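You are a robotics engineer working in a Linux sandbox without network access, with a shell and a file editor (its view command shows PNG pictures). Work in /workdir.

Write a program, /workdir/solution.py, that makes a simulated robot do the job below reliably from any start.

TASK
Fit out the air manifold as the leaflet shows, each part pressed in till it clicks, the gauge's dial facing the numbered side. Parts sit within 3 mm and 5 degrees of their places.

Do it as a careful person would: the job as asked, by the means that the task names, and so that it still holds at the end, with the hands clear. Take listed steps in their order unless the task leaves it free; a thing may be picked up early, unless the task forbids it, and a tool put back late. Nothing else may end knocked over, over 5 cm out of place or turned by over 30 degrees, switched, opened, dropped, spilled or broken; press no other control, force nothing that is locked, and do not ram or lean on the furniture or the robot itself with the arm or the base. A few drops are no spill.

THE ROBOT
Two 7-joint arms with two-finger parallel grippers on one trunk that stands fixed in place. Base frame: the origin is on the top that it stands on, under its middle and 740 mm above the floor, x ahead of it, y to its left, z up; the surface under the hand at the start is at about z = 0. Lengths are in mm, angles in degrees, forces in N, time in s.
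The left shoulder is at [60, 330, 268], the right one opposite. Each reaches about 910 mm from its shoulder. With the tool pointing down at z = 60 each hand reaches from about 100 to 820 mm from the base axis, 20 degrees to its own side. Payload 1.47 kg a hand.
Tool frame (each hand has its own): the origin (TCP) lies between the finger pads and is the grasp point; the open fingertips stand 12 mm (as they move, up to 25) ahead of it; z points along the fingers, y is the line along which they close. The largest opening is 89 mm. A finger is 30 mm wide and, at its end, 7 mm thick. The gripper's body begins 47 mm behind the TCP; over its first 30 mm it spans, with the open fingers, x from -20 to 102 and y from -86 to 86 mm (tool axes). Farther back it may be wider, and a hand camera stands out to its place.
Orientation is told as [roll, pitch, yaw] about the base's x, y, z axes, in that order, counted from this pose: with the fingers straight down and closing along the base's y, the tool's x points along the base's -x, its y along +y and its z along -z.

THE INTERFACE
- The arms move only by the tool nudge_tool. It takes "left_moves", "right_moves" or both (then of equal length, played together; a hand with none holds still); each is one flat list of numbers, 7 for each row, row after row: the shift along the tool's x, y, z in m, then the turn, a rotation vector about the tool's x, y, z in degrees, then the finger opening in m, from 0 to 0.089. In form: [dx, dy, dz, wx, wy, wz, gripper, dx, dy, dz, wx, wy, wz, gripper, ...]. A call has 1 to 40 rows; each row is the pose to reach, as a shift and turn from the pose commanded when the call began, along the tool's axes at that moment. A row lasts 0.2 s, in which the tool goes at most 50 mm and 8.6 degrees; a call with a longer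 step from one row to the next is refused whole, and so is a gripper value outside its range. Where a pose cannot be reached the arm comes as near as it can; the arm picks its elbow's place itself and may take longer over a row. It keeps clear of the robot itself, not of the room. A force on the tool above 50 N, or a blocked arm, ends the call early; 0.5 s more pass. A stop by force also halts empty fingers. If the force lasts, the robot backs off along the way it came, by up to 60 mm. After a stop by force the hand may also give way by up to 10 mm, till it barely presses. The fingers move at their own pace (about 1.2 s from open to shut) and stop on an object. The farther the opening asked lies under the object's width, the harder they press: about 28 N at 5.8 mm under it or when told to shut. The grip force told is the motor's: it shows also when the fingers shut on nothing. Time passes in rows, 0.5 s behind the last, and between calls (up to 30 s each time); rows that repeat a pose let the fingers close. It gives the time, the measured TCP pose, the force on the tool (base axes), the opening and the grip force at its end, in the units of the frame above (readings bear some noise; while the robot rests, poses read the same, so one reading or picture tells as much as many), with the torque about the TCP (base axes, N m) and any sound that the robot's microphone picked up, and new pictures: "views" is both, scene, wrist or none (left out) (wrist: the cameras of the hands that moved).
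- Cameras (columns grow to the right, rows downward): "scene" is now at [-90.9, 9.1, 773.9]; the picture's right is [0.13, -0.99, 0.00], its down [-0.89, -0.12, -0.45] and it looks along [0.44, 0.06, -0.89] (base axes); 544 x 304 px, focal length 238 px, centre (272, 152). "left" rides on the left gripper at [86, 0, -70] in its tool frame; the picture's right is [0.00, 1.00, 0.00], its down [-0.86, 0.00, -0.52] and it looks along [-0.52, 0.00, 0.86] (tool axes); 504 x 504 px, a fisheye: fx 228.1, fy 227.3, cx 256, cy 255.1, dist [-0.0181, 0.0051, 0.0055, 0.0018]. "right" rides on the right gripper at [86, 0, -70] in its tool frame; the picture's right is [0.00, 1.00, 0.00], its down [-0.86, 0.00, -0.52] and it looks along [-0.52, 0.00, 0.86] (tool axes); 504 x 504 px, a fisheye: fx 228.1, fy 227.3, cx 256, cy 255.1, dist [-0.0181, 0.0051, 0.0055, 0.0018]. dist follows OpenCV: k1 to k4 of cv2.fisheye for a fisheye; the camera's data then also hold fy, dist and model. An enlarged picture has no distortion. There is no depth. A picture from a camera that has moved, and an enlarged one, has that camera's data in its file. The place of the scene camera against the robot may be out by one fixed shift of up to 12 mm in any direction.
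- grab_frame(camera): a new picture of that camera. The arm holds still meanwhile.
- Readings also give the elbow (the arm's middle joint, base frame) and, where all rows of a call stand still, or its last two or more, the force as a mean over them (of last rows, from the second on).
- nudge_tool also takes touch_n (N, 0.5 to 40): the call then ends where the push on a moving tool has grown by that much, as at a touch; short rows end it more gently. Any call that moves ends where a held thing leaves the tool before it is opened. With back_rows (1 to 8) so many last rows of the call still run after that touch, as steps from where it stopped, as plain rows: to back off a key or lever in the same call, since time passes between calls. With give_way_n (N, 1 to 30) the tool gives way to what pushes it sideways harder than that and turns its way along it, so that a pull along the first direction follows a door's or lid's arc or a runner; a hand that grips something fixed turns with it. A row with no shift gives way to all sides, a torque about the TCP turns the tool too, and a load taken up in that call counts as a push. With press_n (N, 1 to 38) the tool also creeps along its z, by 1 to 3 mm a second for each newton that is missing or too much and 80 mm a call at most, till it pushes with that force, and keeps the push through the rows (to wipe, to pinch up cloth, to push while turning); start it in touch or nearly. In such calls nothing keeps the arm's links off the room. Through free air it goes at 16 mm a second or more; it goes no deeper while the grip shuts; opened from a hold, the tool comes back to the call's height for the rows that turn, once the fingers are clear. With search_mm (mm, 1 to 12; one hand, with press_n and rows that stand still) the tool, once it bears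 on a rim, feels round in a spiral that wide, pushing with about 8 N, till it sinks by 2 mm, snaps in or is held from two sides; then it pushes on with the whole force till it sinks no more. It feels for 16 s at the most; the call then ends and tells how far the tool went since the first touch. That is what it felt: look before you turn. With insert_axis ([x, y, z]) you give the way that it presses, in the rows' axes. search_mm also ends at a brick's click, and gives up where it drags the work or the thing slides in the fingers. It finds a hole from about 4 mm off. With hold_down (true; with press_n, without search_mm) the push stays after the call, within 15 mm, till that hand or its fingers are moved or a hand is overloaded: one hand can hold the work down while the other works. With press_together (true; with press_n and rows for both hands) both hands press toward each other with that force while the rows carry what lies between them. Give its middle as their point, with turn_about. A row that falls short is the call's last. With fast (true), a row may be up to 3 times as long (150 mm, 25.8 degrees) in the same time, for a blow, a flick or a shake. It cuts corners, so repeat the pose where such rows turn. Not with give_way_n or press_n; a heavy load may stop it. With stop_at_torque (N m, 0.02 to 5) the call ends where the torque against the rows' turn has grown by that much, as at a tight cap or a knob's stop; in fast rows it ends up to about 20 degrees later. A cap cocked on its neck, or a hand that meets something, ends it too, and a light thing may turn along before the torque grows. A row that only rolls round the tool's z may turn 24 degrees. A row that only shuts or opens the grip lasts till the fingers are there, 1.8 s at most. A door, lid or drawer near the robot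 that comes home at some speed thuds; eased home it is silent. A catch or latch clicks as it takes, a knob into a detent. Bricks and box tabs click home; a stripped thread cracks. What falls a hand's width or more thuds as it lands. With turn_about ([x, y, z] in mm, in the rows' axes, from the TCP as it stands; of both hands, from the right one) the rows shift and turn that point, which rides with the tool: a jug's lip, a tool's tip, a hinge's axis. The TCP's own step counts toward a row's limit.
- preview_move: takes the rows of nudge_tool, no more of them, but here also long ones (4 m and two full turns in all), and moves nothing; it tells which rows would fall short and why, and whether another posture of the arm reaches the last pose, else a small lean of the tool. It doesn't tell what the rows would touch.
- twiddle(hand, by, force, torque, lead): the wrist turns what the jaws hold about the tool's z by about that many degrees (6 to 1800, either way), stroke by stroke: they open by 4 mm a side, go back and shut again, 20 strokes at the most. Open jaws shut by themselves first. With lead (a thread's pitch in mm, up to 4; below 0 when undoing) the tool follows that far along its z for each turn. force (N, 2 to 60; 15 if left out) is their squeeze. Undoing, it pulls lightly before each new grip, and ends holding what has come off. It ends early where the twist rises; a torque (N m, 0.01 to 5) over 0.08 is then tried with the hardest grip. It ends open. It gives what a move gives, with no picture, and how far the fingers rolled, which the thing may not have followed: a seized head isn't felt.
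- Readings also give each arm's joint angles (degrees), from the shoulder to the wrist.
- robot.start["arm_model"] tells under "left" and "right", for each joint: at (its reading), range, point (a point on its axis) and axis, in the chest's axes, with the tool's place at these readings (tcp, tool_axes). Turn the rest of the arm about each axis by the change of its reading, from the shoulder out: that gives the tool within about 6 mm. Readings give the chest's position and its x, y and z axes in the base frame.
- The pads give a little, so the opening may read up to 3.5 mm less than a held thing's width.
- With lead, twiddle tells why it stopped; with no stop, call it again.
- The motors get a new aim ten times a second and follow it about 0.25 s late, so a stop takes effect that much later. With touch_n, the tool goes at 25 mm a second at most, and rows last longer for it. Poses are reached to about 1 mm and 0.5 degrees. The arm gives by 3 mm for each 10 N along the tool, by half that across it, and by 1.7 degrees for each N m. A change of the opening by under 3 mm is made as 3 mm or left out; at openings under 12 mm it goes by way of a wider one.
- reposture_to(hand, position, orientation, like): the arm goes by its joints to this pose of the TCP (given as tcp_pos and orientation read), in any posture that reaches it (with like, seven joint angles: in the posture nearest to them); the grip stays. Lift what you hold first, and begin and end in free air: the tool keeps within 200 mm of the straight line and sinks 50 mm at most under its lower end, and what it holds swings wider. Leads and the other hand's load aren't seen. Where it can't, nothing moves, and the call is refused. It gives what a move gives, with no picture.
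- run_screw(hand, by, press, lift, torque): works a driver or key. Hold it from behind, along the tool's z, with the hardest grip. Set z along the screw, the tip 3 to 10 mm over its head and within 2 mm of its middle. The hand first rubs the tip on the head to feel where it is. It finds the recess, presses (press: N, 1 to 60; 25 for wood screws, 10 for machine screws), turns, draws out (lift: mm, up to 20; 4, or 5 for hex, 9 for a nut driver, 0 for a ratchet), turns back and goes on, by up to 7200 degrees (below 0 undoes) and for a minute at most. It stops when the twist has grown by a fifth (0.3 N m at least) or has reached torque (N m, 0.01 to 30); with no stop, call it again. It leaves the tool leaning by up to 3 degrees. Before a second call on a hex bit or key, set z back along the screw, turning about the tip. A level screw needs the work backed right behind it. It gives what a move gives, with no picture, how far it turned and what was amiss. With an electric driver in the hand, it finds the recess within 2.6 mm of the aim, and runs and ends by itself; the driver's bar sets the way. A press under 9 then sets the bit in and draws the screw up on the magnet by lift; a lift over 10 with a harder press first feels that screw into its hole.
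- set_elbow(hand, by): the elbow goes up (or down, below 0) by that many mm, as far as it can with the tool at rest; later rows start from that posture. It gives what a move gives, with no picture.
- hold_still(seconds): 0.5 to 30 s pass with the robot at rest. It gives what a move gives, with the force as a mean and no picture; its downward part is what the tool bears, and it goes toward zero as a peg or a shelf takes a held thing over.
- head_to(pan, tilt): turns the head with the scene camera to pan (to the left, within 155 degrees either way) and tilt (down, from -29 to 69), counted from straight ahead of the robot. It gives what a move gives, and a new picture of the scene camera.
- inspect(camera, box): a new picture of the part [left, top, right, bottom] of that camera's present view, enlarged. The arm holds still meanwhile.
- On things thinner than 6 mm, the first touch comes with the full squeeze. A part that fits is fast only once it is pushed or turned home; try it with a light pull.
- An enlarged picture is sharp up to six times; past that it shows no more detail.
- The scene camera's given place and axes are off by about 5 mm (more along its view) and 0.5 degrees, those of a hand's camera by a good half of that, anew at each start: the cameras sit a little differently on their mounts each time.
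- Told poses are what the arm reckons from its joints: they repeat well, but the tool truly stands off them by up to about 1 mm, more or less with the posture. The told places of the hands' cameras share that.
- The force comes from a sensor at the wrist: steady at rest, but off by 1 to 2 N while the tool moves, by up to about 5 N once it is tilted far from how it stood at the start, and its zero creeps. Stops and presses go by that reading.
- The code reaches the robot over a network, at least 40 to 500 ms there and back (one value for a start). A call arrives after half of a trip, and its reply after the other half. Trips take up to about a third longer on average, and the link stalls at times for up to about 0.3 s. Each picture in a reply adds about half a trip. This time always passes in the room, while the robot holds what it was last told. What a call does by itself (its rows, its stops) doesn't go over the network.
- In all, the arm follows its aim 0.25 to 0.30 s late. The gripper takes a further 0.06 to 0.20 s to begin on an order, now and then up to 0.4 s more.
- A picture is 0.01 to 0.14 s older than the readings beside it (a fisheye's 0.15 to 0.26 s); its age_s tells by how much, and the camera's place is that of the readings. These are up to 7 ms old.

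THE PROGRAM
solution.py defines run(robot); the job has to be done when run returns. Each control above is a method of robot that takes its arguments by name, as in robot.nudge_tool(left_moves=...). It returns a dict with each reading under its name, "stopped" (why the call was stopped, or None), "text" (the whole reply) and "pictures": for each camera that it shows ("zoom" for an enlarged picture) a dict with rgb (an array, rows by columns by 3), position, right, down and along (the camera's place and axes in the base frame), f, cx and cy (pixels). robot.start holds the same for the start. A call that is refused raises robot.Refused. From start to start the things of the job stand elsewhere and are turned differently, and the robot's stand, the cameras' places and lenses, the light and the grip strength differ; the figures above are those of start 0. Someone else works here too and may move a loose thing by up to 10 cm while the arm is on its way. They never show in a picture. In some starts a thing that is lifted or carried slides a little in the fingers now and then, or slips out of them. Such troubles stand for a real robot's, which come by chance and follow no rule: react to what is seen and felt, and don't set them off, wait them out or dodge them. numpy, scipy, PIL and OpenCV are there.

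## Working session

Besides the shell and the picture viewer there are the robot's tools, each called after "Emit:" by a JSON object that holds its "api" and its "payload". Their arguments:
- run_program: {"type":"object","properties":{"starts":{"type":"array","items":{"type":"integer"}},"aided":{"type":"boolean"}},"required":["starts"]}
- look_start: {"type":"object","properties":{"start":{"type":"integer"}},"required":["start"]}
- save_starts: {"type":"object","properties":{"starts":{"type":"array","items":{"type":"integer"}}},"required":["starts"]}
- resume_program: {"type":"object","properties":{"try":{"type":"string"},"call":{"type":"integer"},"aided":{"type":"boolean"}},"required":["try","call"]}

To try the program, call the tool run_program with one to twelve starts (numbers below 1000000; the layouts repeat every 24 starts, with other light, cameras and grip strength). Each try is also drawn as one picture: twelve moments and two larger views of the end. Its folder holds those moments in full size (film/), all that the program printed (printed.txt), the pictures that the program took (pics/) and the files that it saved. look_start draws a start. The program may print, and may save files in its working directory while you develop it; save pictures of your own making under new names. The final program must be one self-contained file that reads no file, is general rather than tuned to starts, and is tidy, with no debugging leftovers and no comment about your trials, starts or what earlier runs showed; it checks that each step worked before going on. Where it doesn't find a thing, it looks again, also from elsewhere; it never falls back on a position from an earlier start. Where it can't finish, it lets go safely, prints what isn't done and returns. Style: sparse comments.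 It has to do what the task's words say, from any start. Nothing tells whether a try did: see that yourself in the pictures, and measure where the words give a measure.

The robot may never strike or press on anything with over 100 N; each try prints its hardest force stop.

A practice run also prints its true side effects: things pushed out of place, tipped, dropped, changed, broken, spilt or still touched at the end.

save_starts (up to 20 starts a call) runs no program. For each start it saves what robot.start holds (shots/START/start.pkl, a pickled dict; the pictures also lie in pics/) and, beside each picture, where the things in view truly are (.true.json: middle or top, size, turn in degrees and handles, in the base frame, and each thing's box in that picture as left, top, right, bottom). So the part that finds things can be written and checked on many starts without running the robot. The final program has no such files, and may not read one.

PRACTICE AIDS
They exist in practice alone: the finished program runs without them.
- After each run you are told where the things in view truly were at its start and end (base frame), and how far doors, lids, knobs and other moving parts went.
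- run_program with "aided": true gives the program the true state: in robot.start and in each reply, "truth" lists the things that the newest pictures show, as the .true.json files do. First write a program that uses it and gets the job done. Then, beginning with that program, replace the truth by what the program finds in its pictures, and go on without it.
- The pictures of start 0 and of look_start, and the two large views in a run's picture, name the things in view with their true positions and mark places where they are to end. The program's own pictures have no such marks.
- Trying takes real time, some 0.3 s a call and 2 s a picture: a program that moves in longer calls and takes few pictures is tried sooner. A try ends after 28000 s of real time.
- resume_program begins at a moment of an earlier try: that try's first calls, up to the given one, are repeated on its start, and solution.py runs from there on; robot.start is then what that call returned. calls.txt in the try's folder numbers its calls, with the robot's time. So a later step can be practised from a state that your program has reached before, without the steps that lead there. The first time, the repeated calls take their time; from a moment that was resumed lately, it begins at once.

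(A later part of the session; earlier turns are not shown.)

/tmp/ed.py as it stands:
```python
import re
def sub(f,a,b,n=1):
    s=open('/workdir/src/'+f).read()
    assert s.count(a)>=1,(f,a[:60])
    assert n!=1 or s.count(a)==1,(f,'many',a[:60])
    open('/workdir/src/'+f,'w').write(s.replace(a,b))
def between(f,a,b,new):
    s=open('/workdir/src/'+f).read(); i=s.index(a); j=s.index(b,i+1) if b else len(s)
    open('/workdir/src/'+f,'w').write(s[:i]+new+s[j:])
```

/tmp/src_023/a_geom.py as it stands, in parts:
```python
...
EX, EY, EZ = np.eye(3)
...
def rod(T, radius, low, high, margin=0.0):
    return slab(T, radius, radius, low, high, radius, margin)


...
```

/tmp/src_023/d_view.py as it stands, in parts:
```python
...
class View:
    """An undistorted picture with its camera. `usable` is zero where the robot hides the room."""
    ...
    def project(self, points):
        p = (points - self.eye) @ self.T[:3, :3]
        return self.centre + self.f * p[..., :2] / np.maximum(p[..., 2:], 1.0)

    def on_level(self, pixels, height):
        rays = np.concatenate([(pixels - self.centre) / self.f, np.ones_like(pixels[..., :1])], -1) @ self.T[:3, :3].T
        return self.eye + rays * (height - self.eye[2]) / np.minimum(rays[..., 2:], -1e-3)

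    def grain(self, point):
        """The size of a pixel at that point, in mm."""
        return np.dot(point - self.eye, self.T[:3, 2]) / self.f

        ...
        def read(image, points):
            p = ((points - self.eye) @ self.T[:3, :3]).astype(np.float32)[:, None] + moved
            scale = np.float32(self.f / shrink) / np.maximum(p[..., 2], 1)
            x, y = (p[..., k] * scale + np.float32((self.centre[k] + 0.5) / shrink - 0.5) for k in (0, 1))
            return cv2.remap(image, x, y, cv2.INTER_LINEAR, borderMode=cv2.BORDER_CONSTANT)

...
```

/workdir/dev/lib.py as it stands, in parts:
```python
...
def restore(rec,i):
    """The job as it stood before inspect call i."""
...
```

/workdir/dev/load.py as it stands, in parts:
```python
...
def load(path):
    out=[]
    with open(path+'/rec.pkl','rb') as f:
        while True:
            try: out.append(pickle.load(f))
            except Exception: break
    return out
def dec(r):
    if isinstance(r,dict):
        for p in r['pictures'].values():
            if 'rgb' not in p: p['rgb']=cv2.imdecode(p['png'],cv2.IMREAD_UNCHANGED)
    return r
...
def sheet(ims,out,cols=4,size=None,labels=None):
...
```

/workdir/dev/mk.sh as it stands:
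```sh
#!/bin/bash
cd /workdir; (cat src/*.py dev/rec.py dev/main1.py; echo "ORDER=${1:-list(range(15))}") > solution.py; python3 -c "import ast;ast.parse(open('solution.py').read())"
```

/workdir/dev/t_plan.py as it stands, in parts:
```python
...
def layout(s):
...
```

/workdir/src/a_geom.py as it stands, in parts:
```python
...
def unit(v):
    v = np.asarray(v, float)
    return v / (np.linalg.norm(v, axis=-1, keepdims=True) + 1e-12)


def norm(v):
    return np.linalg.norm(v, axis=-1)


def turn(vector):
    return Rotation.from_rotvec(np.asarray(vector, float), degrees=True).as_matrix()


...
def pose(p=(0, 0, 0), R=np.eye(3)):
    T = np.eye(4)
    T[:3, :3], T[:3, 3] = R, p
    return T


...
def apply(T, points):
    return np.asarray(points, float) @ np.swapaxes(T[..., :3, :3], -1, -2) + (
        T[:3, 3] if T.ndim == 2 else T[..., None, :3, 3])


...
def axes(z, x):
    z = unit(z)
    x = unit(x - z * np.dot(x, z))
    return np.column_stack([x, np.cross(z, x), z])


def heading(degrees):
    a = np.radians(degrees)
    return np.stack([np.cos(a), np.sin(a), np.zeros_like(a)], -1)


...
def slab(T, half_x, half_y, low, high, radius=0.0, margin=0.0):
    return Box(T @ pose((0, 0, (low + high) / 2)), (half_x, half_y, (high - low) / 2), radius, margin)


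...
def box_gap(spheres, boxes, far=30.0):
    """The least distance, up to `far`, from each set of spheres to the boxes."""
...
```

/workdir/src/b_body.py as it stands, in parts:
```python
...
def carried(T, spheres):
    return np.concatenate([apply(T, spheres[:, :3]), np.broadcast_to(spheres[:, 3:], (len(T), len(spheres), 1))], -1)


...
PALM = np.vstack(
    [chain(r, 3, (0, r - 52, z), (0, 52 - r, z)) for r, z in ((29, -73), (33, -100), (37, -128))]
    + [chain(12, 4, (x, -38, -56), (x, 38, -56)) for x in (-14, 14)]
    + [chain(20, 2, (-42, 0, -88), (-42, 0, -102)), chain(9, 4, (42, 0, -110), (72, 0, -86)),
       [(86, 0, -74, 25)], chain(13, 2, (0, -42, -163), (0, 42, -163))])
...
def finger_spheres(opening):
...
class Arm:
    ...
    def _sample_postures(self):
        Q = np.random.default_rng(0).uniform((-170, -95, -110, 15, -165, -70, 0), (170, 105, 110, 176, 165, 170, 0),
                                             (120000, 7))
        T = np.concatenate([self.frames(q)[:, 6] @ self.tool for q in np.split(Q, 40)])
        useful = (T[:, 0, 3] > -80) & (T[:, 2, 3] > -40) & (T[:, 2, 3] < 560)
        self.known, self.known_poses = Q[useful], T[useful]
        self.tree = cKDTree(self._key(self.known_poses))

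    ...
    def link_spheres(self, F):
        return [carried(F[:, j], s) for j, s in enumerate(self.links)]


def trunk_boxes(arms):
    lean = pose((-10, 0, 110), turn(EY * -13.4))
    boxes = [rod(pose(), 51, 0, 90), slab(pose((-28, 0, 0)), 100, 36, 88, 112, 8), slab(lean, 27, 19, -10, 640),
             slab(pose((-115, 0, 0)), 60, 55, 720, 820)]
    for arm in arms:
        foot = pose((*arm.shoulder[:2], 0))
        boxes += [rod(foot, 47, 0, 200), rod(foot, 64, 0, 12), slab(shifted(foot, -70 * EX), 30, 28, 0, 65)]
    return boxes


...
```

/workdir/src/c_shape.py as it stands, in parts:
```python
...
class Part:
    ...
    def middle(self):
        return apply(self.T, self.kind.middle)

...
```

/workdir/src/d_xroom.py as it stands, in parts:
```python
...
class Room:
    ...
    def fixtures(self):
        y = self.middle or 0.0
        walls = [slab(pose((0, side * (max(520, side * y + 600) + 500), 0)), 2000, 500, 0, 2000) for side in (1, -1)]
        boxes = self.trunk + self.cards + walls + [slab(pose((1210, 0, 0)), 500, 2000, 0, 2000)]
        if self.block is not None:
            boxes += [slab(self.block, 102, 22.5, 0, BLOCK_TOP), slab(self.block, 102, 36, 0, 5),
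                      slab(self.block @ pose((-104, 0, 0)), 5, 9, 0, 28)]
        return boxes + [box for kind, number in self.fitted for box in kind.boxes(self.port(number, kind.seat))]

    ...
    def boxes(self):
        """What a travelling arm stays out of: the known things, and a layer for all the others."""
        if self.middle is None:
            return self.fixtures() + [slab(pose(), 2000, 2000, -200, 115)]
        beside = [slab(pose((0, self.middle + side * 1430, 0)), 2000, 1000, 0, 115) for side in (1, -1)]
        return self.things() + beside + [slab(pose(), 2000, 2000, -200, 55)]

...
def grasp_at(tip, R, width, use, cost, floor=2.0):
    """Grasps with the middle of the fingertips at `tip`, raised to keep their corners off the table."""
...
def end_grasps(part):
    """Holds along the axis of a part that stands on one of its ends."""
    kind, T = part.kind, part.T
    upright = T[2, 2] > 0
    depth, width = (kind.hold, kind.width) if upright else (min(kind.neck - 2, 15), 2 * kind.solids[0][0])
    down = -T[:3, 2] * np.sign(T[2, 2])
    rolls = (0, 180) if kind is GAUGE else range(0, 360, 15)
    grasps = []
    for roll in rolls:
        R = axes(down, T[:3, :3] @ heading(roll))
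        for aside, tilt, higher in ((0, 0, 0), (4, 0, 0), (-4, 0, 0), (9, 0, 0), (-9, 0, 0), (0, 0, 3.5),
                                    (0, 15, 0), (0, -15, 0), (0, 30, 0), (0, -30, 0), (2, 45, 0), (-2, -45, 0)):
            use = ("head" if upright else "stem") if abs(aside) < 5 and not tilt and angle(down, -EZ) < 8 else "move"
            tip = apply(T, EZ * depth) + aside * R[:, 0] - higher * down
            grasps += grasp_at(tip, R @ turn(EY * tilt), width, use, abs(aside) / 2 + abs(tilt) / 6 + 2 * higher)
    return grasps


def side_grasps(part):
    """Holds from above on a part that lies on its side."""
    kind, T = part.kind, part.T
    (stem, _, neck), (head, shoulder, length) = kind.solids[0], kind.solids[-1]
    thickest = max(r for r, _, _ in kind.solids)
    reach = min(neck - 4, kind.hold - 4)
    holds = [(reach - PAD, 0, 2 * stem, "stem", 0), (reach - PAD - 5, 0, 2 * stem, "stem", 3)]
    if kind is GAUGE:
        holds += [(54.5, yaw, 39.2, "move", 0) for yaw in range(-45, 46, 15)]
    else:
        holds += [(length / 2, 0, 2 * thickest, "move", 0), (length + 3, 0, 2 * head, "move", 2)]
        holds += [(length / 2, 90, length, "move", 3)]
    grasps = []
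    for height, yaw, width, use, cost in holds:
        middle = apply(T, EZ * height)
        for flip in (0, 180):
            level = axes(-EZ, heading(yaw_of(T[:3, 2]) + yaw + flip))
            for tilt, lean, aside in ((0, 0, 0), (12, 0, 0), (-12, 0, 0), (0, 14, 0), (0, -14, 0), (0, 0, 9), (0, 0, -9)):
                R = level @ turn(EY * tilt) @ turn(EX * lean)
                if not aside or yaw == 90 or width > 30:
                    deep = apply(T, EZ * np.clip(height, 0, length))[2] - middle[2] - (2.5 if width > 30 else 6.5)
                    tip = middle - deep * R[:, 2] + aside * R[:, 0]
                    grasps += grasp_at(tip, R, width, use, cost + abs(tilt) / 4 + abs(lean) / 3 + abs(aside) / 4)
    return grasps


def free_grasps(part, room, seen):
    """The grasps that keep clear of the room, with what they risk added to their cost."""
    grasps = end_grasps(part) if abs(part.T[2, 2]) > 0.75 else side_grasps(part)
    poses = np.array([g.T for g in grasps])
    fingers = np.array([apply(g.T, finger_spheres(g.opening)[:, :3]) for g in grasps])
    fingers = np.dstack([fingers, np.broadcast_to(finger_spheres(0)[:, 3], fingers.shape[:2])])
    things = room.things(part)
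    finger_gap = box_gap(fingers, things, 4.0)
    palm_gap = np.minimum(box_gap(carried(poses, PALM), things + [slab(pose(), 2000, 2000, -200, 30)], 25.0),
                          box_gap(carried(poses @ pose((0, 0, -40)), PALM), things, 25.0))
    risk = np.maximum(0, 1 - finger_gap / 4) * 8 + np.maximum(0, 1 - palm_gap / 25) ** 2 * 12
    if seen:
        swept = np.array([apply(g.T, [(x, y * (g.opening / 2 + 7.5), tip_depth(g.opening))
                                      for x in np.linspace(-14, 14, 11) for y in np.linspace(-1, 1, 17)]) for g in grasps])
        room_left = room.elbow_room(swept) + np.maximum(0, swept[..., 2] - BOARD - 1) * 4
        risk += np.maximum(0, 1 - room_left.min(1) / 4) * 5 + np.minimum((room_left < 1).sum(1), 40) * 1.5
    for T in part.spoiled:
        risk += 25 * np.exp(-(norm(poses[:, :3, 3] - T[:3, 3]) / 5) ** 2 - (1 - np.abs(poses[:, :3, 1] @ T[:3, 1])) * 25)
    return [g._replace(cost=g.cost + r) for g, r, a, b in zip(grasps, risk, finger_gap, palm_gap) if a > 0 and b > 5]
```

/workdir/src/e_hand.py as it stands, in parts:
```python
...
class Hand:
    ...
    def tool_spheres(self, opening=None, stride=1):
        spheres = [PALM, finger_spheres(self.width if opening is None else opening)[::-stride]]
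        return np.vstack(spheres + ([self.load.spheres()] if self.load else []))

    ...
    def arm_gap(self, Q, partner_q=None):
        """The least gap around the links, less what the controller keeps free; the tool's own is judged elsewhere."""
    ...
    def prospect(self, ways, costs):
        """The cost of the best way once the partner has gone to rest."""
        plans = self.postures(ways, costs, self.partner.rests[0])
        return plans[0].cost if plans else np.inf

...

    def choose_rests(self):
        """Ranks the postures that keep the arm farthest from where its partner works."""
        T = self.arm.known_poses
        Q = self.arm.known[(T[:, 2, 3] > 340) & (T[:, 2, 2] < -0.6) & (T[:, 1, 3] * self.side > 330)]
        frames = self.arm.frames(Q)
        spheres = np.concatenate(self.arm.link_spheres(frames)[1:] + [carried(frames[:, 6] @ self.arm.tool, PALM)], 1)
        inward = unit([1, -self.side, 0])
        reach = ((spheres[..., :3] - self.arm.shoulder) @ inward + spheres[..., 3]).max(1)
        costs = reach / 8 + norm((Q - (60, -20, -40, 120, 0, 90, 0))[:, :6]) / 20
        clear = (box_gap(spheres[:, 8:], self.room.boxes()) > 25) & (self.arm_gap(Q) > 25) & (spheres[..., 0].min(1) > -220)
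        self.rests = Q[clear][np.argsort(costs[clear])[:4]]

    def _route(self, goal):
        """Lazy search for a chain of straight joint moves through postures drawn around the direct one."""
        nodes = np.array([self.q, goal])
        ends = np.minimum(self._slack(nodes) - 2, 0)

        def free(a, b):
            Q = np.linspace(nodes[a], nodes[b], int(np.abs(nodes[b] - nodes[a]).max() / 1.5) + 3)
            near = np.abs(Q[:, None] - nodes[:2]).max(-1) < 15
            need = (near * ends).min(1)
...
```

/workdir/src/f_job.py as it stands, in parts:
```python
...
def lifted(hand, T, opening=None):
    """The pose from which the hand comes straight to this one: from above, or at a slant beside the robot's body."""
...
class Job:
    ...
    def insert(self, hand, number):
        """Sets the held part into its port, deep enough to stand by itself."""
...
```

```bash
cd /workdir; python3 - <<'E'
import sys; sys.path.insert(0,'/workdir/dev')
from lib import *
ims=[]
for run in ('runs/023_start0','runs/023_start8','runs/023_start2'):
  rec=load(run)
  for i,c in enumerate(rec):
    if c[0]=='inspect' and c[3] and i<110:
        job,h,v=restore(rec,i); u=v.project(np.array([40,0,100.]))
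        if (u>40).all() and (u<v.rgb.shape[0]-40).all() and v.grain(np.array([40,0,100.]))<1.0 and len(ims)<4:
            im=v.rgb.copy(); im=np.clip((im/255.)**0.6*255,0,255).astype('u1')
            for z in (88,112):
                P=v.project(np.array([(72,36,z),(72,-36,z),(-60,-36,z),(-60,36,z)],float)); cv2.polylines(im,[P.astype(np.int32)],True,(0,255,0))
            P=v.project(51*heading(np.arange(0,360,10))); cv2.polylines(im,[P.astype(np.int32)],True,(255,0,0))
            ims.append(cv2.getRectSubPix(im,(400,400),tuple(u))); print(run,i,v.eye)
sheet(ims,'/tmp/a.png',4,0.8)
E
```

```text
runs/023_start0 57 [141.07  75.93 412.92]
runs/023_start8 59 [143.35  77.64 412.62]
runs/023_start2 70 [140.71 -97.87 421.08]
```

View /tmp/a.png

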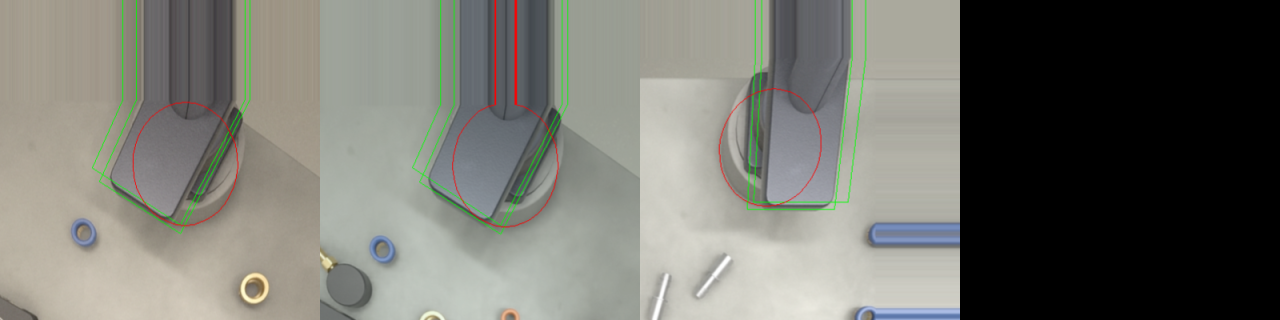

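```bash
cd /workdir; python3 - <<'E'
exec(open('dev/t_plan.py').read().split("if __name__")[0])
for s,xy in ((3,(61,248)),(2,(116,262))):
    job,truth=layout(s); r=job.room
    p=min(r.loose,key=lambda p:norm(p.middle()[:2]-xy))
    away=unit(np.r_[p.middle()[:2]-(73,330),0]); 
    for tilt in (40,45,50,55,60):
      for da in (0,15,30):
        R=axes(-EZ,turn(EZ*da)@-away)@turn(EY*tilt); g=grasp_at(apply(p.T,EZ*14.2),R,23.6,'move',0)[1]
        F=carried(g.T[None],finger_spheres(g.opening)); P=carried(g.T[None],PALM)
        print(s,tilt,da,[box_gap(F,[b]).round(1)[0] for b in r.keep_out[:2]+r.trunk[4:6]],'palm',box_gap(P,r.keep_out).round(),box_gap(P,r.trunk).round(),(P[0,:,2]-P[0,:,3]).min().round(),[round(h.prospect([[lifted(h,g.T,g.opening),g.T]],[0]),1) for h in job.hands])
E
```

```text
3 40 0 [np.float64(14.0), np.float64(22.4), np.float64(23.6), np.float64(13.4)] palm [-5.] [8.] 54.0 [inf, inf]
3 40 15 [np.float64(9.7), np.float64(18.8), np.float64(24.4), np.float64(13.8)] palm [-4.] [8.] 54.0 [inf, inf]
3 40 30 [np.float64(4.7), np.float64(15.3), np.float64(19.7), np.float64(10.7)] palm [-4.] [8.] 54.0 [inf, inf]
3 45 0 [np.float64(14.8), np.float64(24.1), np.float64(24.5), np.float64(14.2)] palm [7.] [19.] 45.0 [inf, inf]
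3 45 15 [np.float64(10.5), np.float64(20.9), np.float64(25.3), np.float64(14.8)] palm [7.] [19.] 45.0 [np.float64(24.1), np.float64(20.7)]
3 45 30 [np.float64(5.5), np.float64(17.2), np.float64(20.5), np.float64(11.5)] palm [6.] [18.] 45.0 [np.float64(17.5), np.float64(11.8)]
3 50 0 [np.float64(15.7), np.float64(25.2), np.float64(25.4), np.float64(15.0)] palm [18.] [30.] 35.0 [inf, inf]
3 50 15 [np.float64(11.4), np.float64(22.5), np.float64(26.2), np.float64(15.6)] palm [18.] [30.] 35.0 [inf, np.float64(7.6)]
3 50 30 [np.float64(6.4), np.float64(19.2), np.float64(21.5), np.float64(12.1)] palm [16.] [29.] 35.0 [np.float64(17.0), np.float64(6.9)]
3 55 0 [np.float64(16.6), np.float64(26.4), np.float64(26.3), np.float64(15.7)] palm [29.] [30.] 25.0 [inf, inf]
3 55 15 [np.float64(12.4), np.float64(23.6), np.float64(27.1), np.float64(16.4)] palm [29.] [30.] 25.0 [inf, inf]
3 55 30 [np.float64(7.3), np.float64(21.2), np.float64(22.4), np.float64(12.5)] palm [26.] [30.] 25.0 [np.float64(15.2), np.float64(5.2)]
3 60 0 [np.float64(17.6), np.float64(26.7), np.float64(27.4), np.float64(16.5)] palm [30.] [30.] 15.0 [inf, inf]
3 60 15 [np.float64(13.4), np.float64(24.5), np.float64(28.2), np.float64(17.2)] palm [30.] [30.] 15.0 [inf, inf]
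3 60 30 [np.float64(8.3), np.float64(21.9), np.float64(23.4), np.float64(13.0)] palm [30.] [30.] 15.0 [np.float64(13.7), np.float64(9.4)]
2 40 0 [np.float64(11.5), np.float64(20.4), np.float64(30.0), np.float64(17.5)] palm [-7.] [14.] 54.0 [inf, inf]
2 40 15 [np.float64(7.2), np.float64(17.0), np.float64(29.8), np.float64(17.4)] palm [-7.] [14.] 54.0 [inf, inf]
2 40 30 [np.float64(2.3), np.float64(13.8), np.float64(25.0), np.float64(14.1)] palm [-7.] [14.] 54.0 [inf, inf]
2 45 0 [np.float64(12.3), np.float64(22.5), np.float64(30.0), np.float64(18.7)] palm [4.] [25.] 45.0 [inf, inf]
2 45 15 [np.float64(8.1), np.float64(19.0), np.float64(30.0), np.float64(18.6)] palm [4.] [25.] 45.0 [np.float64(18.2), np.float64(8.1)]
2 45 30 [np.float64(3.1), np.float64(15.6), np.float64(25.8), np.float64(15.2)] palm [3.] [24.] 45.0 [np.float64(12.1), np.float64(8.3)]
2 50 0 [np.float64(13.2), np.float64(23.7), np.float64(30.0), np.float64(19.9)] palm [16.] [30.] 35.0 [np.float64(6.9), np.float64(9.5)]
2 50 15 [np.float64(9.0), np.float64(21.1), np.float64(30.0), np.float64(19.7)] palm [15.] [30.] 35.0 [np.float64(16.5), np.float64(6.2)]
2 50 30 [np.float64(3.9), np.float64(17.5), np.float64(26.7), np.float64(15.9)] palm [14.] [30.] 35.0 [np.float64(15.7), np.float64(5.1)]
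2 55 0 [np.float64(14.2), np.float64(24.8), np.float64(30.0), np.float64(21.1)] palm [27.] [30.] 25.0 [np.float64(17.7), np.float64(11.8)]
2 55 15 [np.float64(10.0), np.float64(22.3), np.float64(30.0), np.float64(20.9)] palm [26.] [30.] 25.0 [np.float64(14.4), np.float64(11.1)]
2 55 30 [np.float64(4.9), np.float64(19.5), np.float64(27.6), np.float64(16.7)] palm [24.] [30.] 25.0 [np.float64(5.4), np.float64(3.8)]
2 60 0 [np.float64(15.2), np.float64(25.6), np.float64(30.0), np.float64(22.0)] palm [30.] [30.] 15.0 [np.float64(9.4), np.float64(16.8)]
2 60 15 [np.float64(11.0), np.float64(23.2), np.float64(30.0), np.float64(21.8)] palm [30.] [30.] 15.0 [np.float64(18.8), np.float64(10.2)]
2 60 30 [np.float64(5.9), np.float64(20.9), np.float64(28.6), np.float64(17.6)] palm [30.] [30.] 15.0 [np.float64(8.5), np.float64(7.8)]
```

```bash
cd /workdir; python3 - <<'E'
exec(open('dev/ed.py').read())
sub('b_body.py','slab(pose((-28, 0, 0)), 100, 36, 88, 112, 8)','slab(pose((-28, 0, 0)), 99, 31, 88, 112, 8)')
sub('b_body.py','rod(pose(), 51, 0, 90)','rod(pose(), 50, 0, 90)')
sub('d_xroom.py','''        for aside, tilt, higher in ((0, 0, 0), (4, 0, 0), (-4, 0, 0), (9, 0, 0), (-9, 0, 0), (0, 0, 3.5),
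                                    (0, 15, 0), (0, -15, 0), (0, 30, 0), (0, -30, 0), (2, 45, 0), (-2, -45, 0)):''','''        for aside, tilt, higher in ((0, 0, 0), (4, 0, 0), (-4, 0, 0), (9, 0, 0), (-9, 0, 0), (0, 0, 3.5),
                                    (0, 15, 0), (0, -15, 0), (0, 30, 0), (0, -30, 0), (3, 43, 0), (5, 52, 0)):''')
sub('d_xroom.py','things + [slab(pose(), 2000, 2000, -200, 30)], 25.0)','things + [slab(pose(), 2000, 2000, -200, 24)], 25.0)')
sub('d_xroom.py','''            for tilt, lean, aside in ((0, 0, 0), (12, 0, 0), (-12, 0, 0), (0, 14, 0), (0, -14, 0), (0, 0, 9), (0, 0, -9)):
                R = level @ turn(EY * tilt) @ turn(EX * lean)
                if not aside or yaw == 90 or width > 30:
''','''            for tilt, lean, aside in ((0, 0, 0), (12, 0, 0), (-12, 0, 0), (0, 14, 0), (0, -14, 0), (0, 0, 9), (0, 0, -9),
                                      (30, 0, 0), (-30, 0, 0), (43, 0, 0), (52, 0, 0), (30, 14, 0), (30, -14, 0)):
                R = level @ turn(EY * tilt) @ turn(EX * lean)
                if (not aside or yaw == 90 or width > 30) and (abs(tilt) < 20 or use == "move"):
''')
between('e_hand.py','    def choose_rests(','    def _route(','''    def choose_rests(self):
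        """Searches for postures that keep the arm back and aside from where its partner works."""
        usual = np.array([70, -25, -70, 115, 0, 100, 0])
        inward, Q = unit([1, -self.side, 0]), usual[None]
        for spread in (35, 20, 10):
            Q = Q[self.random.integers(len(Q), size=600)] + self.random.normal(0, spread, (600, 7))
            Q = np.clip(Q, self.arm.low + 20, self.arm.high - 20)
            frames = self.arm.frames(Q)
            T = frames[:, 6] @ self.arm.tool
            spheres = np.concatenate(self.arm.link_spheres(frames)[1:] + [carried(T, self.tool_spheres(stride=8))], 1)
            reach = ((spheres[..., :3] - self.arm.shoulder) @ inward + spheres[..., 3]).max(1)
            gap = np.minimum(box_gap(spheres[:, 8:], self.room.boxes()), self.arm_gap(Q))
            costs = reach / 8 + norm(Q - usual) / 25 + 5 * T[:, 2, 2] + np.maximum(0, 30 - gap)
            costs += np.maximum(0, 340 - T[:, 2, 3]) / 10 + np.maximum(0, -200 - spheres[..., 0].min(1)) / 5
            Q = Q[np.argsort(costs)[:6]]
        self.rests = Q

''')
sub('b_body.py','''        self.known, self.known_poses = Q[useful], T[useful]''','''        self.known, self.known_poses = Q[useful], T[useful]''')
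E
time (echo 0 1 2 3 4 5 6 7 8 9 10 11 | xargs -P 2 -n 6 env OMP_NUM_THREADS=1 python3 dev/t_plan.py 2>&1 | sed 's/  */ /g; s/\. / /g; s/\.\]/]/g' | grep "==\|t[345]\|\] *$\|116 262\|106 -20\| 61 248")
```

```text
== 0 [ 96 -53 10 82 17 158 -22] [-14 412 564] [ 80 -27 25 62 21 152 -1] [ -93 -269 608]
large car [538 312] | l 34 move g32 t30 out[ 0 0 133] J6 61
== 1 [ 93 -65 11 97 29 120 -36] [-120 327 579] [ 80 -27 25 62 21 152 -1] [ -93 -269 608]
blue coll [164 328] | l 36 move g29 t43 out[17 0 70] J6 89 | r 34 move g29 t43 out[17 -1 70] J6 50
large car [113 417] | l 29 move g25 t30 out[ 0 0 70] J6 82
blue coll [134 243] | l 28 move g23 t43 out[ 0 0 70] J6 84 | r 24 move g18 t15 out[ 0 0 70] J6 63
== 2 [ 98 -64 12 76 16 147 30] [-29 445 578] [ 80 -27 25 62 21 152 -1] [ -93 -269 608]
small car [116 262] | l 30 move g24 t30 out[ 22 -27 70] J6 83 | r 27 move g24 t30 out[ 22 -27 70] J6 38
== 3 [ 96 -53 10 82 17 158 -22] [-14 412 564] [ 91 -33 21 73 11 158 38] [ -47 -318 585]
small car [ 61 248] | l 34 move g24 t30 out[ 1 -17 70] J6 82 | r 33 move g24 t30 out[ 1 -17 70] J6 12
stopper [106 -20] | l 13 stem g11 t12 out[ 0 0 77] J6 55 | r 14 stem g12 t14 out[ 0 0 77] J6 54
== 4 [ 96 -53 10 82 17 158 -22] [-15 412 564] [ 87 -29 29 77 17 152 20] [ -97 -281 557]
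blue coll [88 0] | l 29 move g26 t43 out[17 -1 70] J6 67 | r 29 move g26 t43 out[17 1 70] J6 67
== 5 [ 96 -53 10 82 17 158 -22] [-14 412 564] [ 80 -27 25 62 21 152 -1] [ -93 -269 608]
small car [499 315] | l 21 move g19 t30 out[ 0 0 91] J6 59
== 6 [ 98 -66 18 79 18 129 -13] [-97 412 606] [ 80 -27 25 62 21 152 -1] [ -93 -269 608]
orange co [164 267] | l 28 move g23 t43 out[ 0 0 70] J6 77 | r 21 move g17 t15 out[ 0 0 70] J6 57
== 7 [ 96 -63 8 90 26 137 -32] [-68 381 566] [ 80 -27 25 62 21 152 -1] [ -93 -269 608]
orange co [ 81 -31] | l 29 move g28 t43 out[ 0 0 70] J6 72 | r 31 move g28 t43 out[34 -9 70] J6 75
== 8 [ 96 -53 10 82 17 158 -22] [-15 412 564] [ 80 -27 25 62 21 152 -1] [ -93 -269 608]
silencer [148 252] | l 29 move g24 t30 out[ 0 0 77] J6 76 | r 23 move g20 t12 out[ 0 0 77] J6 65
== 9 [ 96 -63 8 90 26 137 -32] [-68 381 566] [ 80 -27 25 62 21 152 -1] [ -93 -269 608]
== 10 [ 96 -53 10 82 17 158 -22] [-14 412 564] [ 80 -27 25 62 21 152 -1] [ -93 -269 608]
large car [121 255] | l 29 move g25 t30 out[ 11 -13 70] J6 76 | r 26 move g25 t30 out[ 23 -26 70] J6 65
== 11 [ 81 -32 -122 53 -24 113 -4] [270 814 412] [ 80 -27 25 62 21 152 -1] [ -93 -269 608]
blue coll [ 72 429] | l 32 move g25 t43 out[ 3 17 70] J6 107
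orange co [131 410] | l 31 move g25 t43 out[13 12 70] J6 104 | r 39 move g29 t43 out[ 0 0 77] J6 72
hose tail [404 437] | l 16 move g14 t0 out[ 0 0 70] J6 39 | r 25 move g24 t30 out[ 0 0 77] J6 55
real	1m1.573s
user	1m59.387s
sys	0m0.295s
```

```bash
cd /workdir; python3 - <<'E'
import sys; sys.path.insert(0,'/workdir/dev')
from lib import *
ims=[]
for s in (0,3,6,11):
    rec=load(f'runs/016_start{s}')
    mid=[t for c in rec if isinstance(c[2],dict) for t in c[2].get('truth') or [] if 'manifold block' in t['name']][0]['centre'][1]
    c=[c for c in rec if isinstance(c[2],dict) and 'scene' in c[2]['pictures']][-1]
    v=View(dec(c[2])['pictures']['scene']); im=v.rgb.copy()
    for off,col in ((600,(0,255,0)),(750,(255,0,0))):
      for sd in (1,-1):
        y=mid+sd*off; P=v.project(np.array([(0,y,0),(710,y,0),(710,y,500)],float)); cv2.polylines(im,[P.astype(np.int32)],False,col)
    ims.append(im); print(s,mid)
sheet(ims,'/tmp/a.png',2)
E
```

```text
0 78.0
3 59.0
6 289.0
11 384.0
```

View /tmp/a.png

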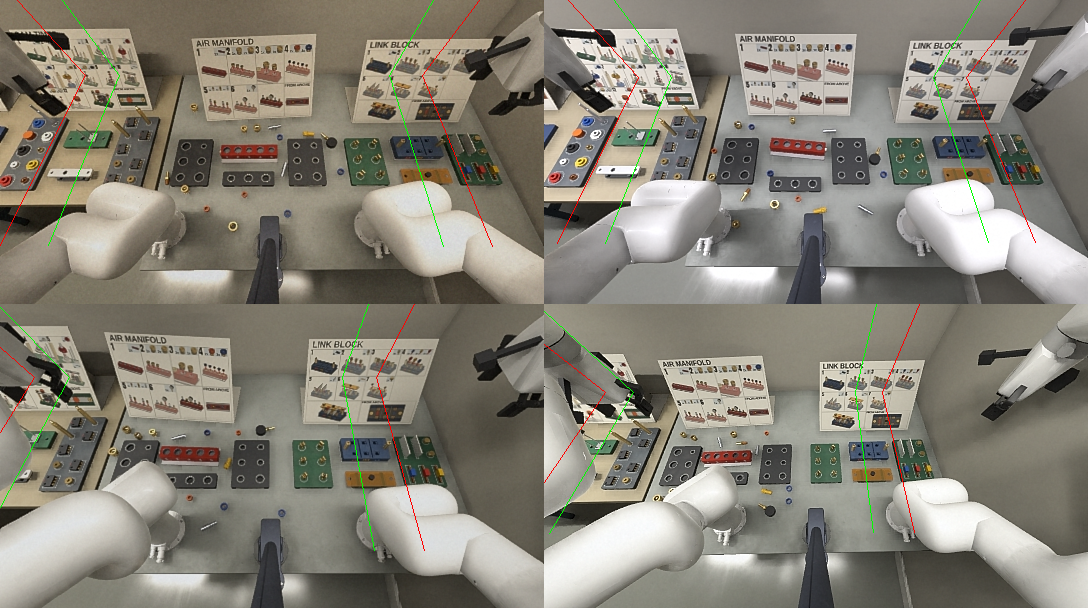

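```bash
cd /workdir; python3 - <<'E'
import sys; sys.path.insert(0,'/workdir/dev')
from lib import *
for s,px in ((0,[(478,92),(543,205)]),(6,[(440,385-304),(510,545-304)]),(11,[(942-544,398-304),(1002-544,548-304)])):
    rec=load(f'runs/016_start{s}')
    c=[c for c in rec if isinstance(c[2],dict) and 'scene' in c[2]['pictures']][-1]
    v=View(dec(c[2])['pictures']['scene']); print(s,v.on_level(np.array(px,float),0).round())
exec(open('dev/ed.py').read())
sub('d_xroom.py','max(520, side * y + 600)','max(540, side * y + 820)')
sub('e_hand.py','''costs = reach / 8 + norm(Q - usual) / 25 + 5 * T[:, 2, 2] + np.maximum(0, 30 - gap)''','''costs = reach / 12 + norm(Q - usual) / 12 + np.maximum(0, 30 - gap)''')
sub('e_hand.py','usual = np.array([70, -25, -70, 115, 0, 100, 0])','usual = np.array([70, -20, -110, 100, -15, 100, 0])')
E
cat > /tmp/t.py <<'E'
exec(open('dev/t_plan.py').read().split("if __name__")[0])
for s in (0,1,6,11):
    job,_=layout(s); print(s,[(h.q.round(),h.T[:3,3].round(),h.T[2,2].round(1)) for h in job.hands])
E
python3 /tmp/t.py
```

```text
0 [[ 613. -877.    0.]
 [ 127. -893.    0.]]
6 [[ 669. -726.    0.]
 [  16. -725.    0.]]
11 [[ 669. -673.    0.]
 [ -52. -668.    0.]]
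0 [(array([  72.,  -25., -115.,   82.,   -5.,   92.,   -8.]), array([380., 729., 340.]), np.float64(-1.0)), (array([  61.,  -13., -105.,   47.,    5.,  141.,    7.]), array([ 249., -582.,  577.]), np.float64(-0.9))]
1 [(array([  79.,  -25., -120.,   74.,   -7.,   95.,    5.]), array([388., 744., 372.]), np.float64(-1.0)), (array([ 46., -24., -52.,  17.,   4., 125., -12.]), array([ 194., -499.,  798.]), np.float64(-0.5))]
6 [(array([  79.,  -25., -120.,   74.,   -7.,   95.,    5.]), array([388., 744., 372.]), np.float64(-1.0)), (array([  39.,    6., -155.,   17.,  -48.,   62.,   36.]), array([-110., -446., 1074.]), np.float64(0.4))]
11 [(array([  79.,  -25., -120.,   74.,   -7.,   95.,    5.]), array([388., 744., 372.]), np.float64(-1.0)), (array([  39.,    6., -155.,   17.,  -48.,   62.,   36.]), array([-110., -446., 1073.]), np.float64(0.4))]
```

```bash
cd /workdir; python3 - <<'E'
exec(open('dev/ed.py').read())
sub('d_xroom.py','max(540, side * y + 820)','max(600, side * y + 850)')
sub('e_hand.py','''costs += np.maximum(0, 340 - T[:, 2, 3]) / 10 + np.maximum(0, -200 - spheres[..., 0].min(1)) / 5''','''costs += np.maximum(0, np.abs(T[:, 2, 3] - 430) - 70) / 5 + np.maximum(0, -200 - spheres[..., 0].min(1)) / 5''')
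sub('e_hand.py','usual = np.array([70, -20, -110, 100, -15, 100, 0])','usual = np.array([70, -20, -100, 110, -15, 100, 0])')
E
python3 /tmp/t.py;  (echo 0 2 5 8 10 11 | xargs -P 2 -n 3 env OMP_NUM_THREADS=1 python3 dev/t_plan.py 2>&1 | sed 's/  */ /g; s/\. / /g; s/\.\]/]/g;s/ out[^J]*/ /g')
```

```text
0 [(array([  83.,  -30., -109.,   70.,  -43.,   97.,   -9.]), array([377., 806., 389.]), np.float64(-1.0)), (array([ 60., -20., -92.,  96., -30., 145., -15.]), array([ 171., -584.,  395.]), np.float64(-0.5))]
1 [(array([  83.,  -30., -109.,   70.,  -43.,   97.,   -9.]), array([377., 806., 389.]), np.float64(-1.0)), (array([ 28., -28., -49., 103., -17., 140., -19.]), array([ 180., -502.,  421.]), np.float64(-0.7))]
6 [(array([  83.,  -30., -109.,   70.,  -43.,   97.,   -9.]), array([377., 806., 389.]), np.float64(-1.0)), (array([  88.,   20., -127.,  118.,   -7.,  157.,  -22.]), array([ 157., -380.,  440.]), np.float64(-0.1))]
11 [(array([  83.,  -30., -109.,   70.,  -43.,   97.,   -9.]), array([377., 806., 389.]), np.float64(-1.0)), (array([  88.,   20., -127.,  118.,   -7.,  157.,  -22.]), array([ 157., -379.,  440.]), np.float64(-0.1))]
== 0 [ 83 -30 -109 70 -43 97 -9] [377 806 389] [ 60 -20 -92 96 -30 145 -15] [ 171 -584 395]
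blue coll [103 -56] | l 11 head g9 t0 J6 39 | r 12 head g9 t0 J6 50
small car [186 288] | l 21 head g5 t0 J6 -44 | r 11 head g4 t0 J6 58
large car [538 312] | l 34 move g32 t30 J6 61
== 2 [ 83 -30 -109 70 -43 97 -9] [377 806 389] [ 50 -35 -54 76 -32 136 -10] [ 249 -582 503]
small car [116 262] | l 30 move g24 t30 J6 83 | r 27 move g24 t30 J6 38
silencer [179 269] | l 18 stem g6 t14 J6 -67 | r 11 stem g6 t14 J6 56
== 5 [ 83 -30 -109 70 -43 97 -9] [377 806 389] [ 60 -20 -92 96 -30 145 -15] [ 171 -584 395]
small car [499 315] | l 21 move g19 t30 J6 59
hose tail [ 90 -66] | l 12 stem g10 t14 J6 59 | r 19 stem g10 t14 J6 -33
== 8 [ 83 -30 -109 70 -43 97 -9] [377 806 389] [ 70 -13 -112 88 -13 151 -1] [ 183 -544 434]
silencer [148 252] | l 29 move g24 t30 J6 76 | r 24 move g21 t14 J6 35
== 10 [ 83 -30 -109 70 -43 97 -9] [377 806 389] [ 60 -20 -92 96 -30 145 -15] [ 171 -583 395]
large car [121 255] | l 29 move g25 t30 J6 84 | r 26 move g25 t30 J6 40
== 11 [ 83 -30 -109 70 -43 97 -9] [377 806 389] [ 88 20 -127 118 -7 157 -22] [ 157 -379 440]
blue coll [ 72 429] | l 32 move g25 t43 J6 107
orange co [131 410] | l 31 move g25 t43 J6 100 | r 40 move g29 t43 J6 72
hose tail [404 437] | l 15 move g14 t0 J6 39 | r 25 move g24 t30 J6 55
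gauge [ 96 191] | l 25 move g19 t14 J6 76 | r 11 stem g5 t14 J6 31
```

```bash
cd /workdir; python3 - <<'E'
exec(open('dev/ed.py').read())
sub('d_xroom.py','''        y = self.middle or 0.0
        walls = [slab(pose((0, side * (max(600, side * y + 850) + 500), 0)), 2000, 500, 0, 2000) for side in (1, -1)]
''','''        free = [(side, 600 if self.middle is None else max(600, side * self.middle + 850)) for side in (1, -1)]
        walls = [slab(pose((0, side * (y + 500), 0)), 2000, 500, 0, 2000) for side, y in free]
''')
sub('e_hand.py','''            Q = Q[np.argsort(costs)[:6]]''','''            costs += np.maximum(0, np.abs(spheres[..., 1]).max(1) - 640) / 10
            Q = Q[np.argsort(costs)[:6]]''')
E
python3 /tmp/t.py | cut -c1-120; grep -h "^==\|^prepared" runs/023_start0/log.txt runs/023_start8/log.txt; dev/mk.sh
```

```text
0 [(array([  65.,  -11., -107.,  130.,   -5.,  157.,   15.]), array([118., 437., 390.]), np.float64(0.3)), (array([  65.
1 [(array([  65.,  -11., -107.,  130.,   -5.,  157.,   15.]), array([118., 437., 390.]), np.float64(0.3)), (array([ 28.,
6 [(array([  65.,  -11., -107.,  130.,   -5.,  157.,   15.]), array([118., 437., 390.]), np.float64(0.3)), (array([  88.
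11 [(array([  65.,  -11., -107.,  130.,   -5.,  157.,   15.]), array([118., 437., 390.]), np.float64(0.3)), (array([  88
prepared 154 160.3 64
== large cartridge 1 154 160.3 64
== large cartridge 2 222 244.0 106
== small cartridge 3 310 347.9 157
== large cartridge 4 390 436.7 202
== small cartridge 5 441 499.5 234
prepared 161 157.6 66
== large cartridge 1 161 157.6 66
== large cartridge 2 208 217.9 97
== small cartridge 3 252 273.1 128
== large cartridge 4 300 331.8 159
== small cartridge 5 386 424.0 208
== blue collet 1 430 473.9 237
== blue collet 2 477 525.9 266
```

Emit:
{"api": "run_program", "payload": {"starts": [0,8], "aided": true}}

```text
start 0: the program ran to its end; ended at 1850 s after 942 calls; force stops 0; side effects: none; picture: runs/026_start0/film.png
truly, at the start (base frame, mm): red manifold block middle [325.0, 78.0, 19.0], turned -90.0 degrees; large brass cartridge middle [62.0, 116.0, 12.0], turned 179.0 degrees; blue release collet middle [103.0, -56.0, 9.0], turned -129.0 degrees; large brass cartridge middle [435.0, 51.0, 12.0], turned 80.0 degrees; blue release collet middle [249.0, -248.0, 9.0], turned 31.0 degrees; small brass cartridge middle [186.0, 288.0, 12.0], turned 177.0 degrees; orange release collet middle [120.0, 207.0, 9.0], turned -18.0 degrees; large brass cartridge middle [538.0, 312.0, 12.0], turned -25.0 degrees; blue release collet middle [393.0, -37.0, 9.0], turned 138.0 degrees; small brass cartridge middle [430.0, 101.0, 12.0], turned -32.0 degrees; orange release collet middle [167.0, 86.0, 9.0], turned 77.0 degrees; push-in hose tail middle [259.0, -49.0, 9.0], turned -134.0 degrees; push-in hose tail middle [443.0, -18.0, 9.0], turned -12.0 degrees; yellow blanking stopper middle [409.0, -147.0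, 10.0], turned -91.0 degrees; sintered bronze silencer middle [230.0, 360.0, 8.0], turned -82.0 degrees; black pressure gauge middle [382.0, -221.0, 10.0], turned -51.0 degrees
truly, at the end (base frame, mm): red manifold block middle [325.0, 77.0, 19.0], turned -90.0 degrees; large brass cartridge middle [325.0, 155.0, 36.0], turned 50.0 degrees; blue release collet middle [325.0, 155.0, 47.0], turned 120.0 degrees; small brass cartridge middle [325.0, -5.0, 36.0], turned -113.0 degrees; orange release collet middle [325.0, -5.0, 47.0], turned -169.0 degrees; large brass cartridge middle [325.0, 115.0, 36.0], turned 6.0 degrees; blue release collet middle [325.0, 35.0, 47.0], turned 140.0 degrees; small brass cartridge middle [325.0, 75.0, 36.0], turned -93.0 degrees; orange release collet middle [325.0, 75.0, 47.0], turned -163.0 degrees; push-in hose tail middle [325.0, 155.0, 59.0], turned -101.0 degrees; push-in hose tail middle [325.0, 35.0, 58.0], turned 166.0 degrees; yellow blanking stopper middle [325.0, 115.0, 53.0], turned -90.0 degrees; sintered bronze silencer middle [325.0, -5.0, 57.0], turned 90.0 degrees; black pressure gauge middle [325.0, 75.0, 69.0], turned -90.0 degrees; black plunger switch middle [220.0, 543.0, 23.0], turned -91.0 degrees; knurled thumb nut middle [220.0, 477.0, 23.0], turned -129.0 degrees

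start 8: the program ran to its end; ended at 793 s after 434 calls; force stops 0; side effects: manifold cartridge4 is still touched; picture: runs/026_start8/film.png
truly, at the start (base frame, mm): red manifold block middle [316.0, 81.0, 19.0], turned -91.0 degrees; large brass cartridge middle [162.0, 8.0, 12.0], turned -18.0 degrees; blue release collet middle [124.0, -69.0, 9.0], turned 161.0 degrees; large brass cartridge middle [86.0, 162.0, 12.0], turned -127.0 degrees; blue release collet middle [152.0, 184.0, 9.0], turned 108.0 degrees; small brass cartridge middle [436.0, 286.0, 12.0], turned 16.0 degrees; orange release collet middle [117.0, 73.0, 9.0], turned 107.0 degrees; large brass cartridge middle [414.0, 27.0, 12.0], turned -153.0 degrees; blue release collet middle [425.0, -48.0, 9.0], turned 115.0 degrees; small brass cartridge middle [155.0, 124.0, 12.0], turned -168.0 degrees; orange release collet middle [435.0, -151.0, 9.0], turned -79.0 degrees; push-in hose tail middle [143.0, -240.0, 9.0], turned 156.0 degrees; push-in hose tail middle [266.0, -218.0, 9.0], turned 79.0 degrees; yellow blanking stopper middle [411.0, 141.0, 10.0], turned -121.0 degrees; sintered bronze silencer middle [148.0, 252.0, 8.0], turned 18.0 degrees; black pressure gauge middle [166.0, -102.0, 10.0], turned 161.0 degrees
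truly, at the end (base frame, mm): red manifold block middle [316.0, 81.0, 19.0], turned -91.0 degrees; large brass cartridge middle [317.0, 118.0, 36.0], turned 70.0 degrees; blue release collet middle [124.0, -69.0, 9.0], turned 161.0 degrees; large brass cartridge middle [315.0, 38.0, 36.0], turned 157.0 degrees; blue release collet middle [152.0, 184.0, 9.0], turned 108.0 degrees; small brass cartridge middle [316.0, 78.0, 36.0], turned -29.0 degrees; orange release collet middle [121.0, 67.0, 9.0], turned 121.0 degrees; large brass cartridge middle [317.0, 158.0, 36.0], turned 130.0 degrees; blue release collet middle [425.0, -48.0, 9.0], turned 115.0 degrees; small brass cartridge middle [315.0, -4.0, 90.0], turned 70.0 degrees; orange release collet middle [435.0, -151.0, 9.0], turned -79.0 degrees; push-in hose tail middle [143.0, -240.0, 9.0], turned 156.0 degrees; push-in hose tail middle [266.0, -218.0, 9.0], turned 79.0 degrees; yellow blanking stopper middle [411.0, 141.0, 10.0], turned -121.0 degrees; sintered bronze silencer middle [148.0, 252.0, 8.0], turned 18.0 degrees; black pressure gauge middle [166.0, -102.0, 10.0], turned 161.0 degrees
```

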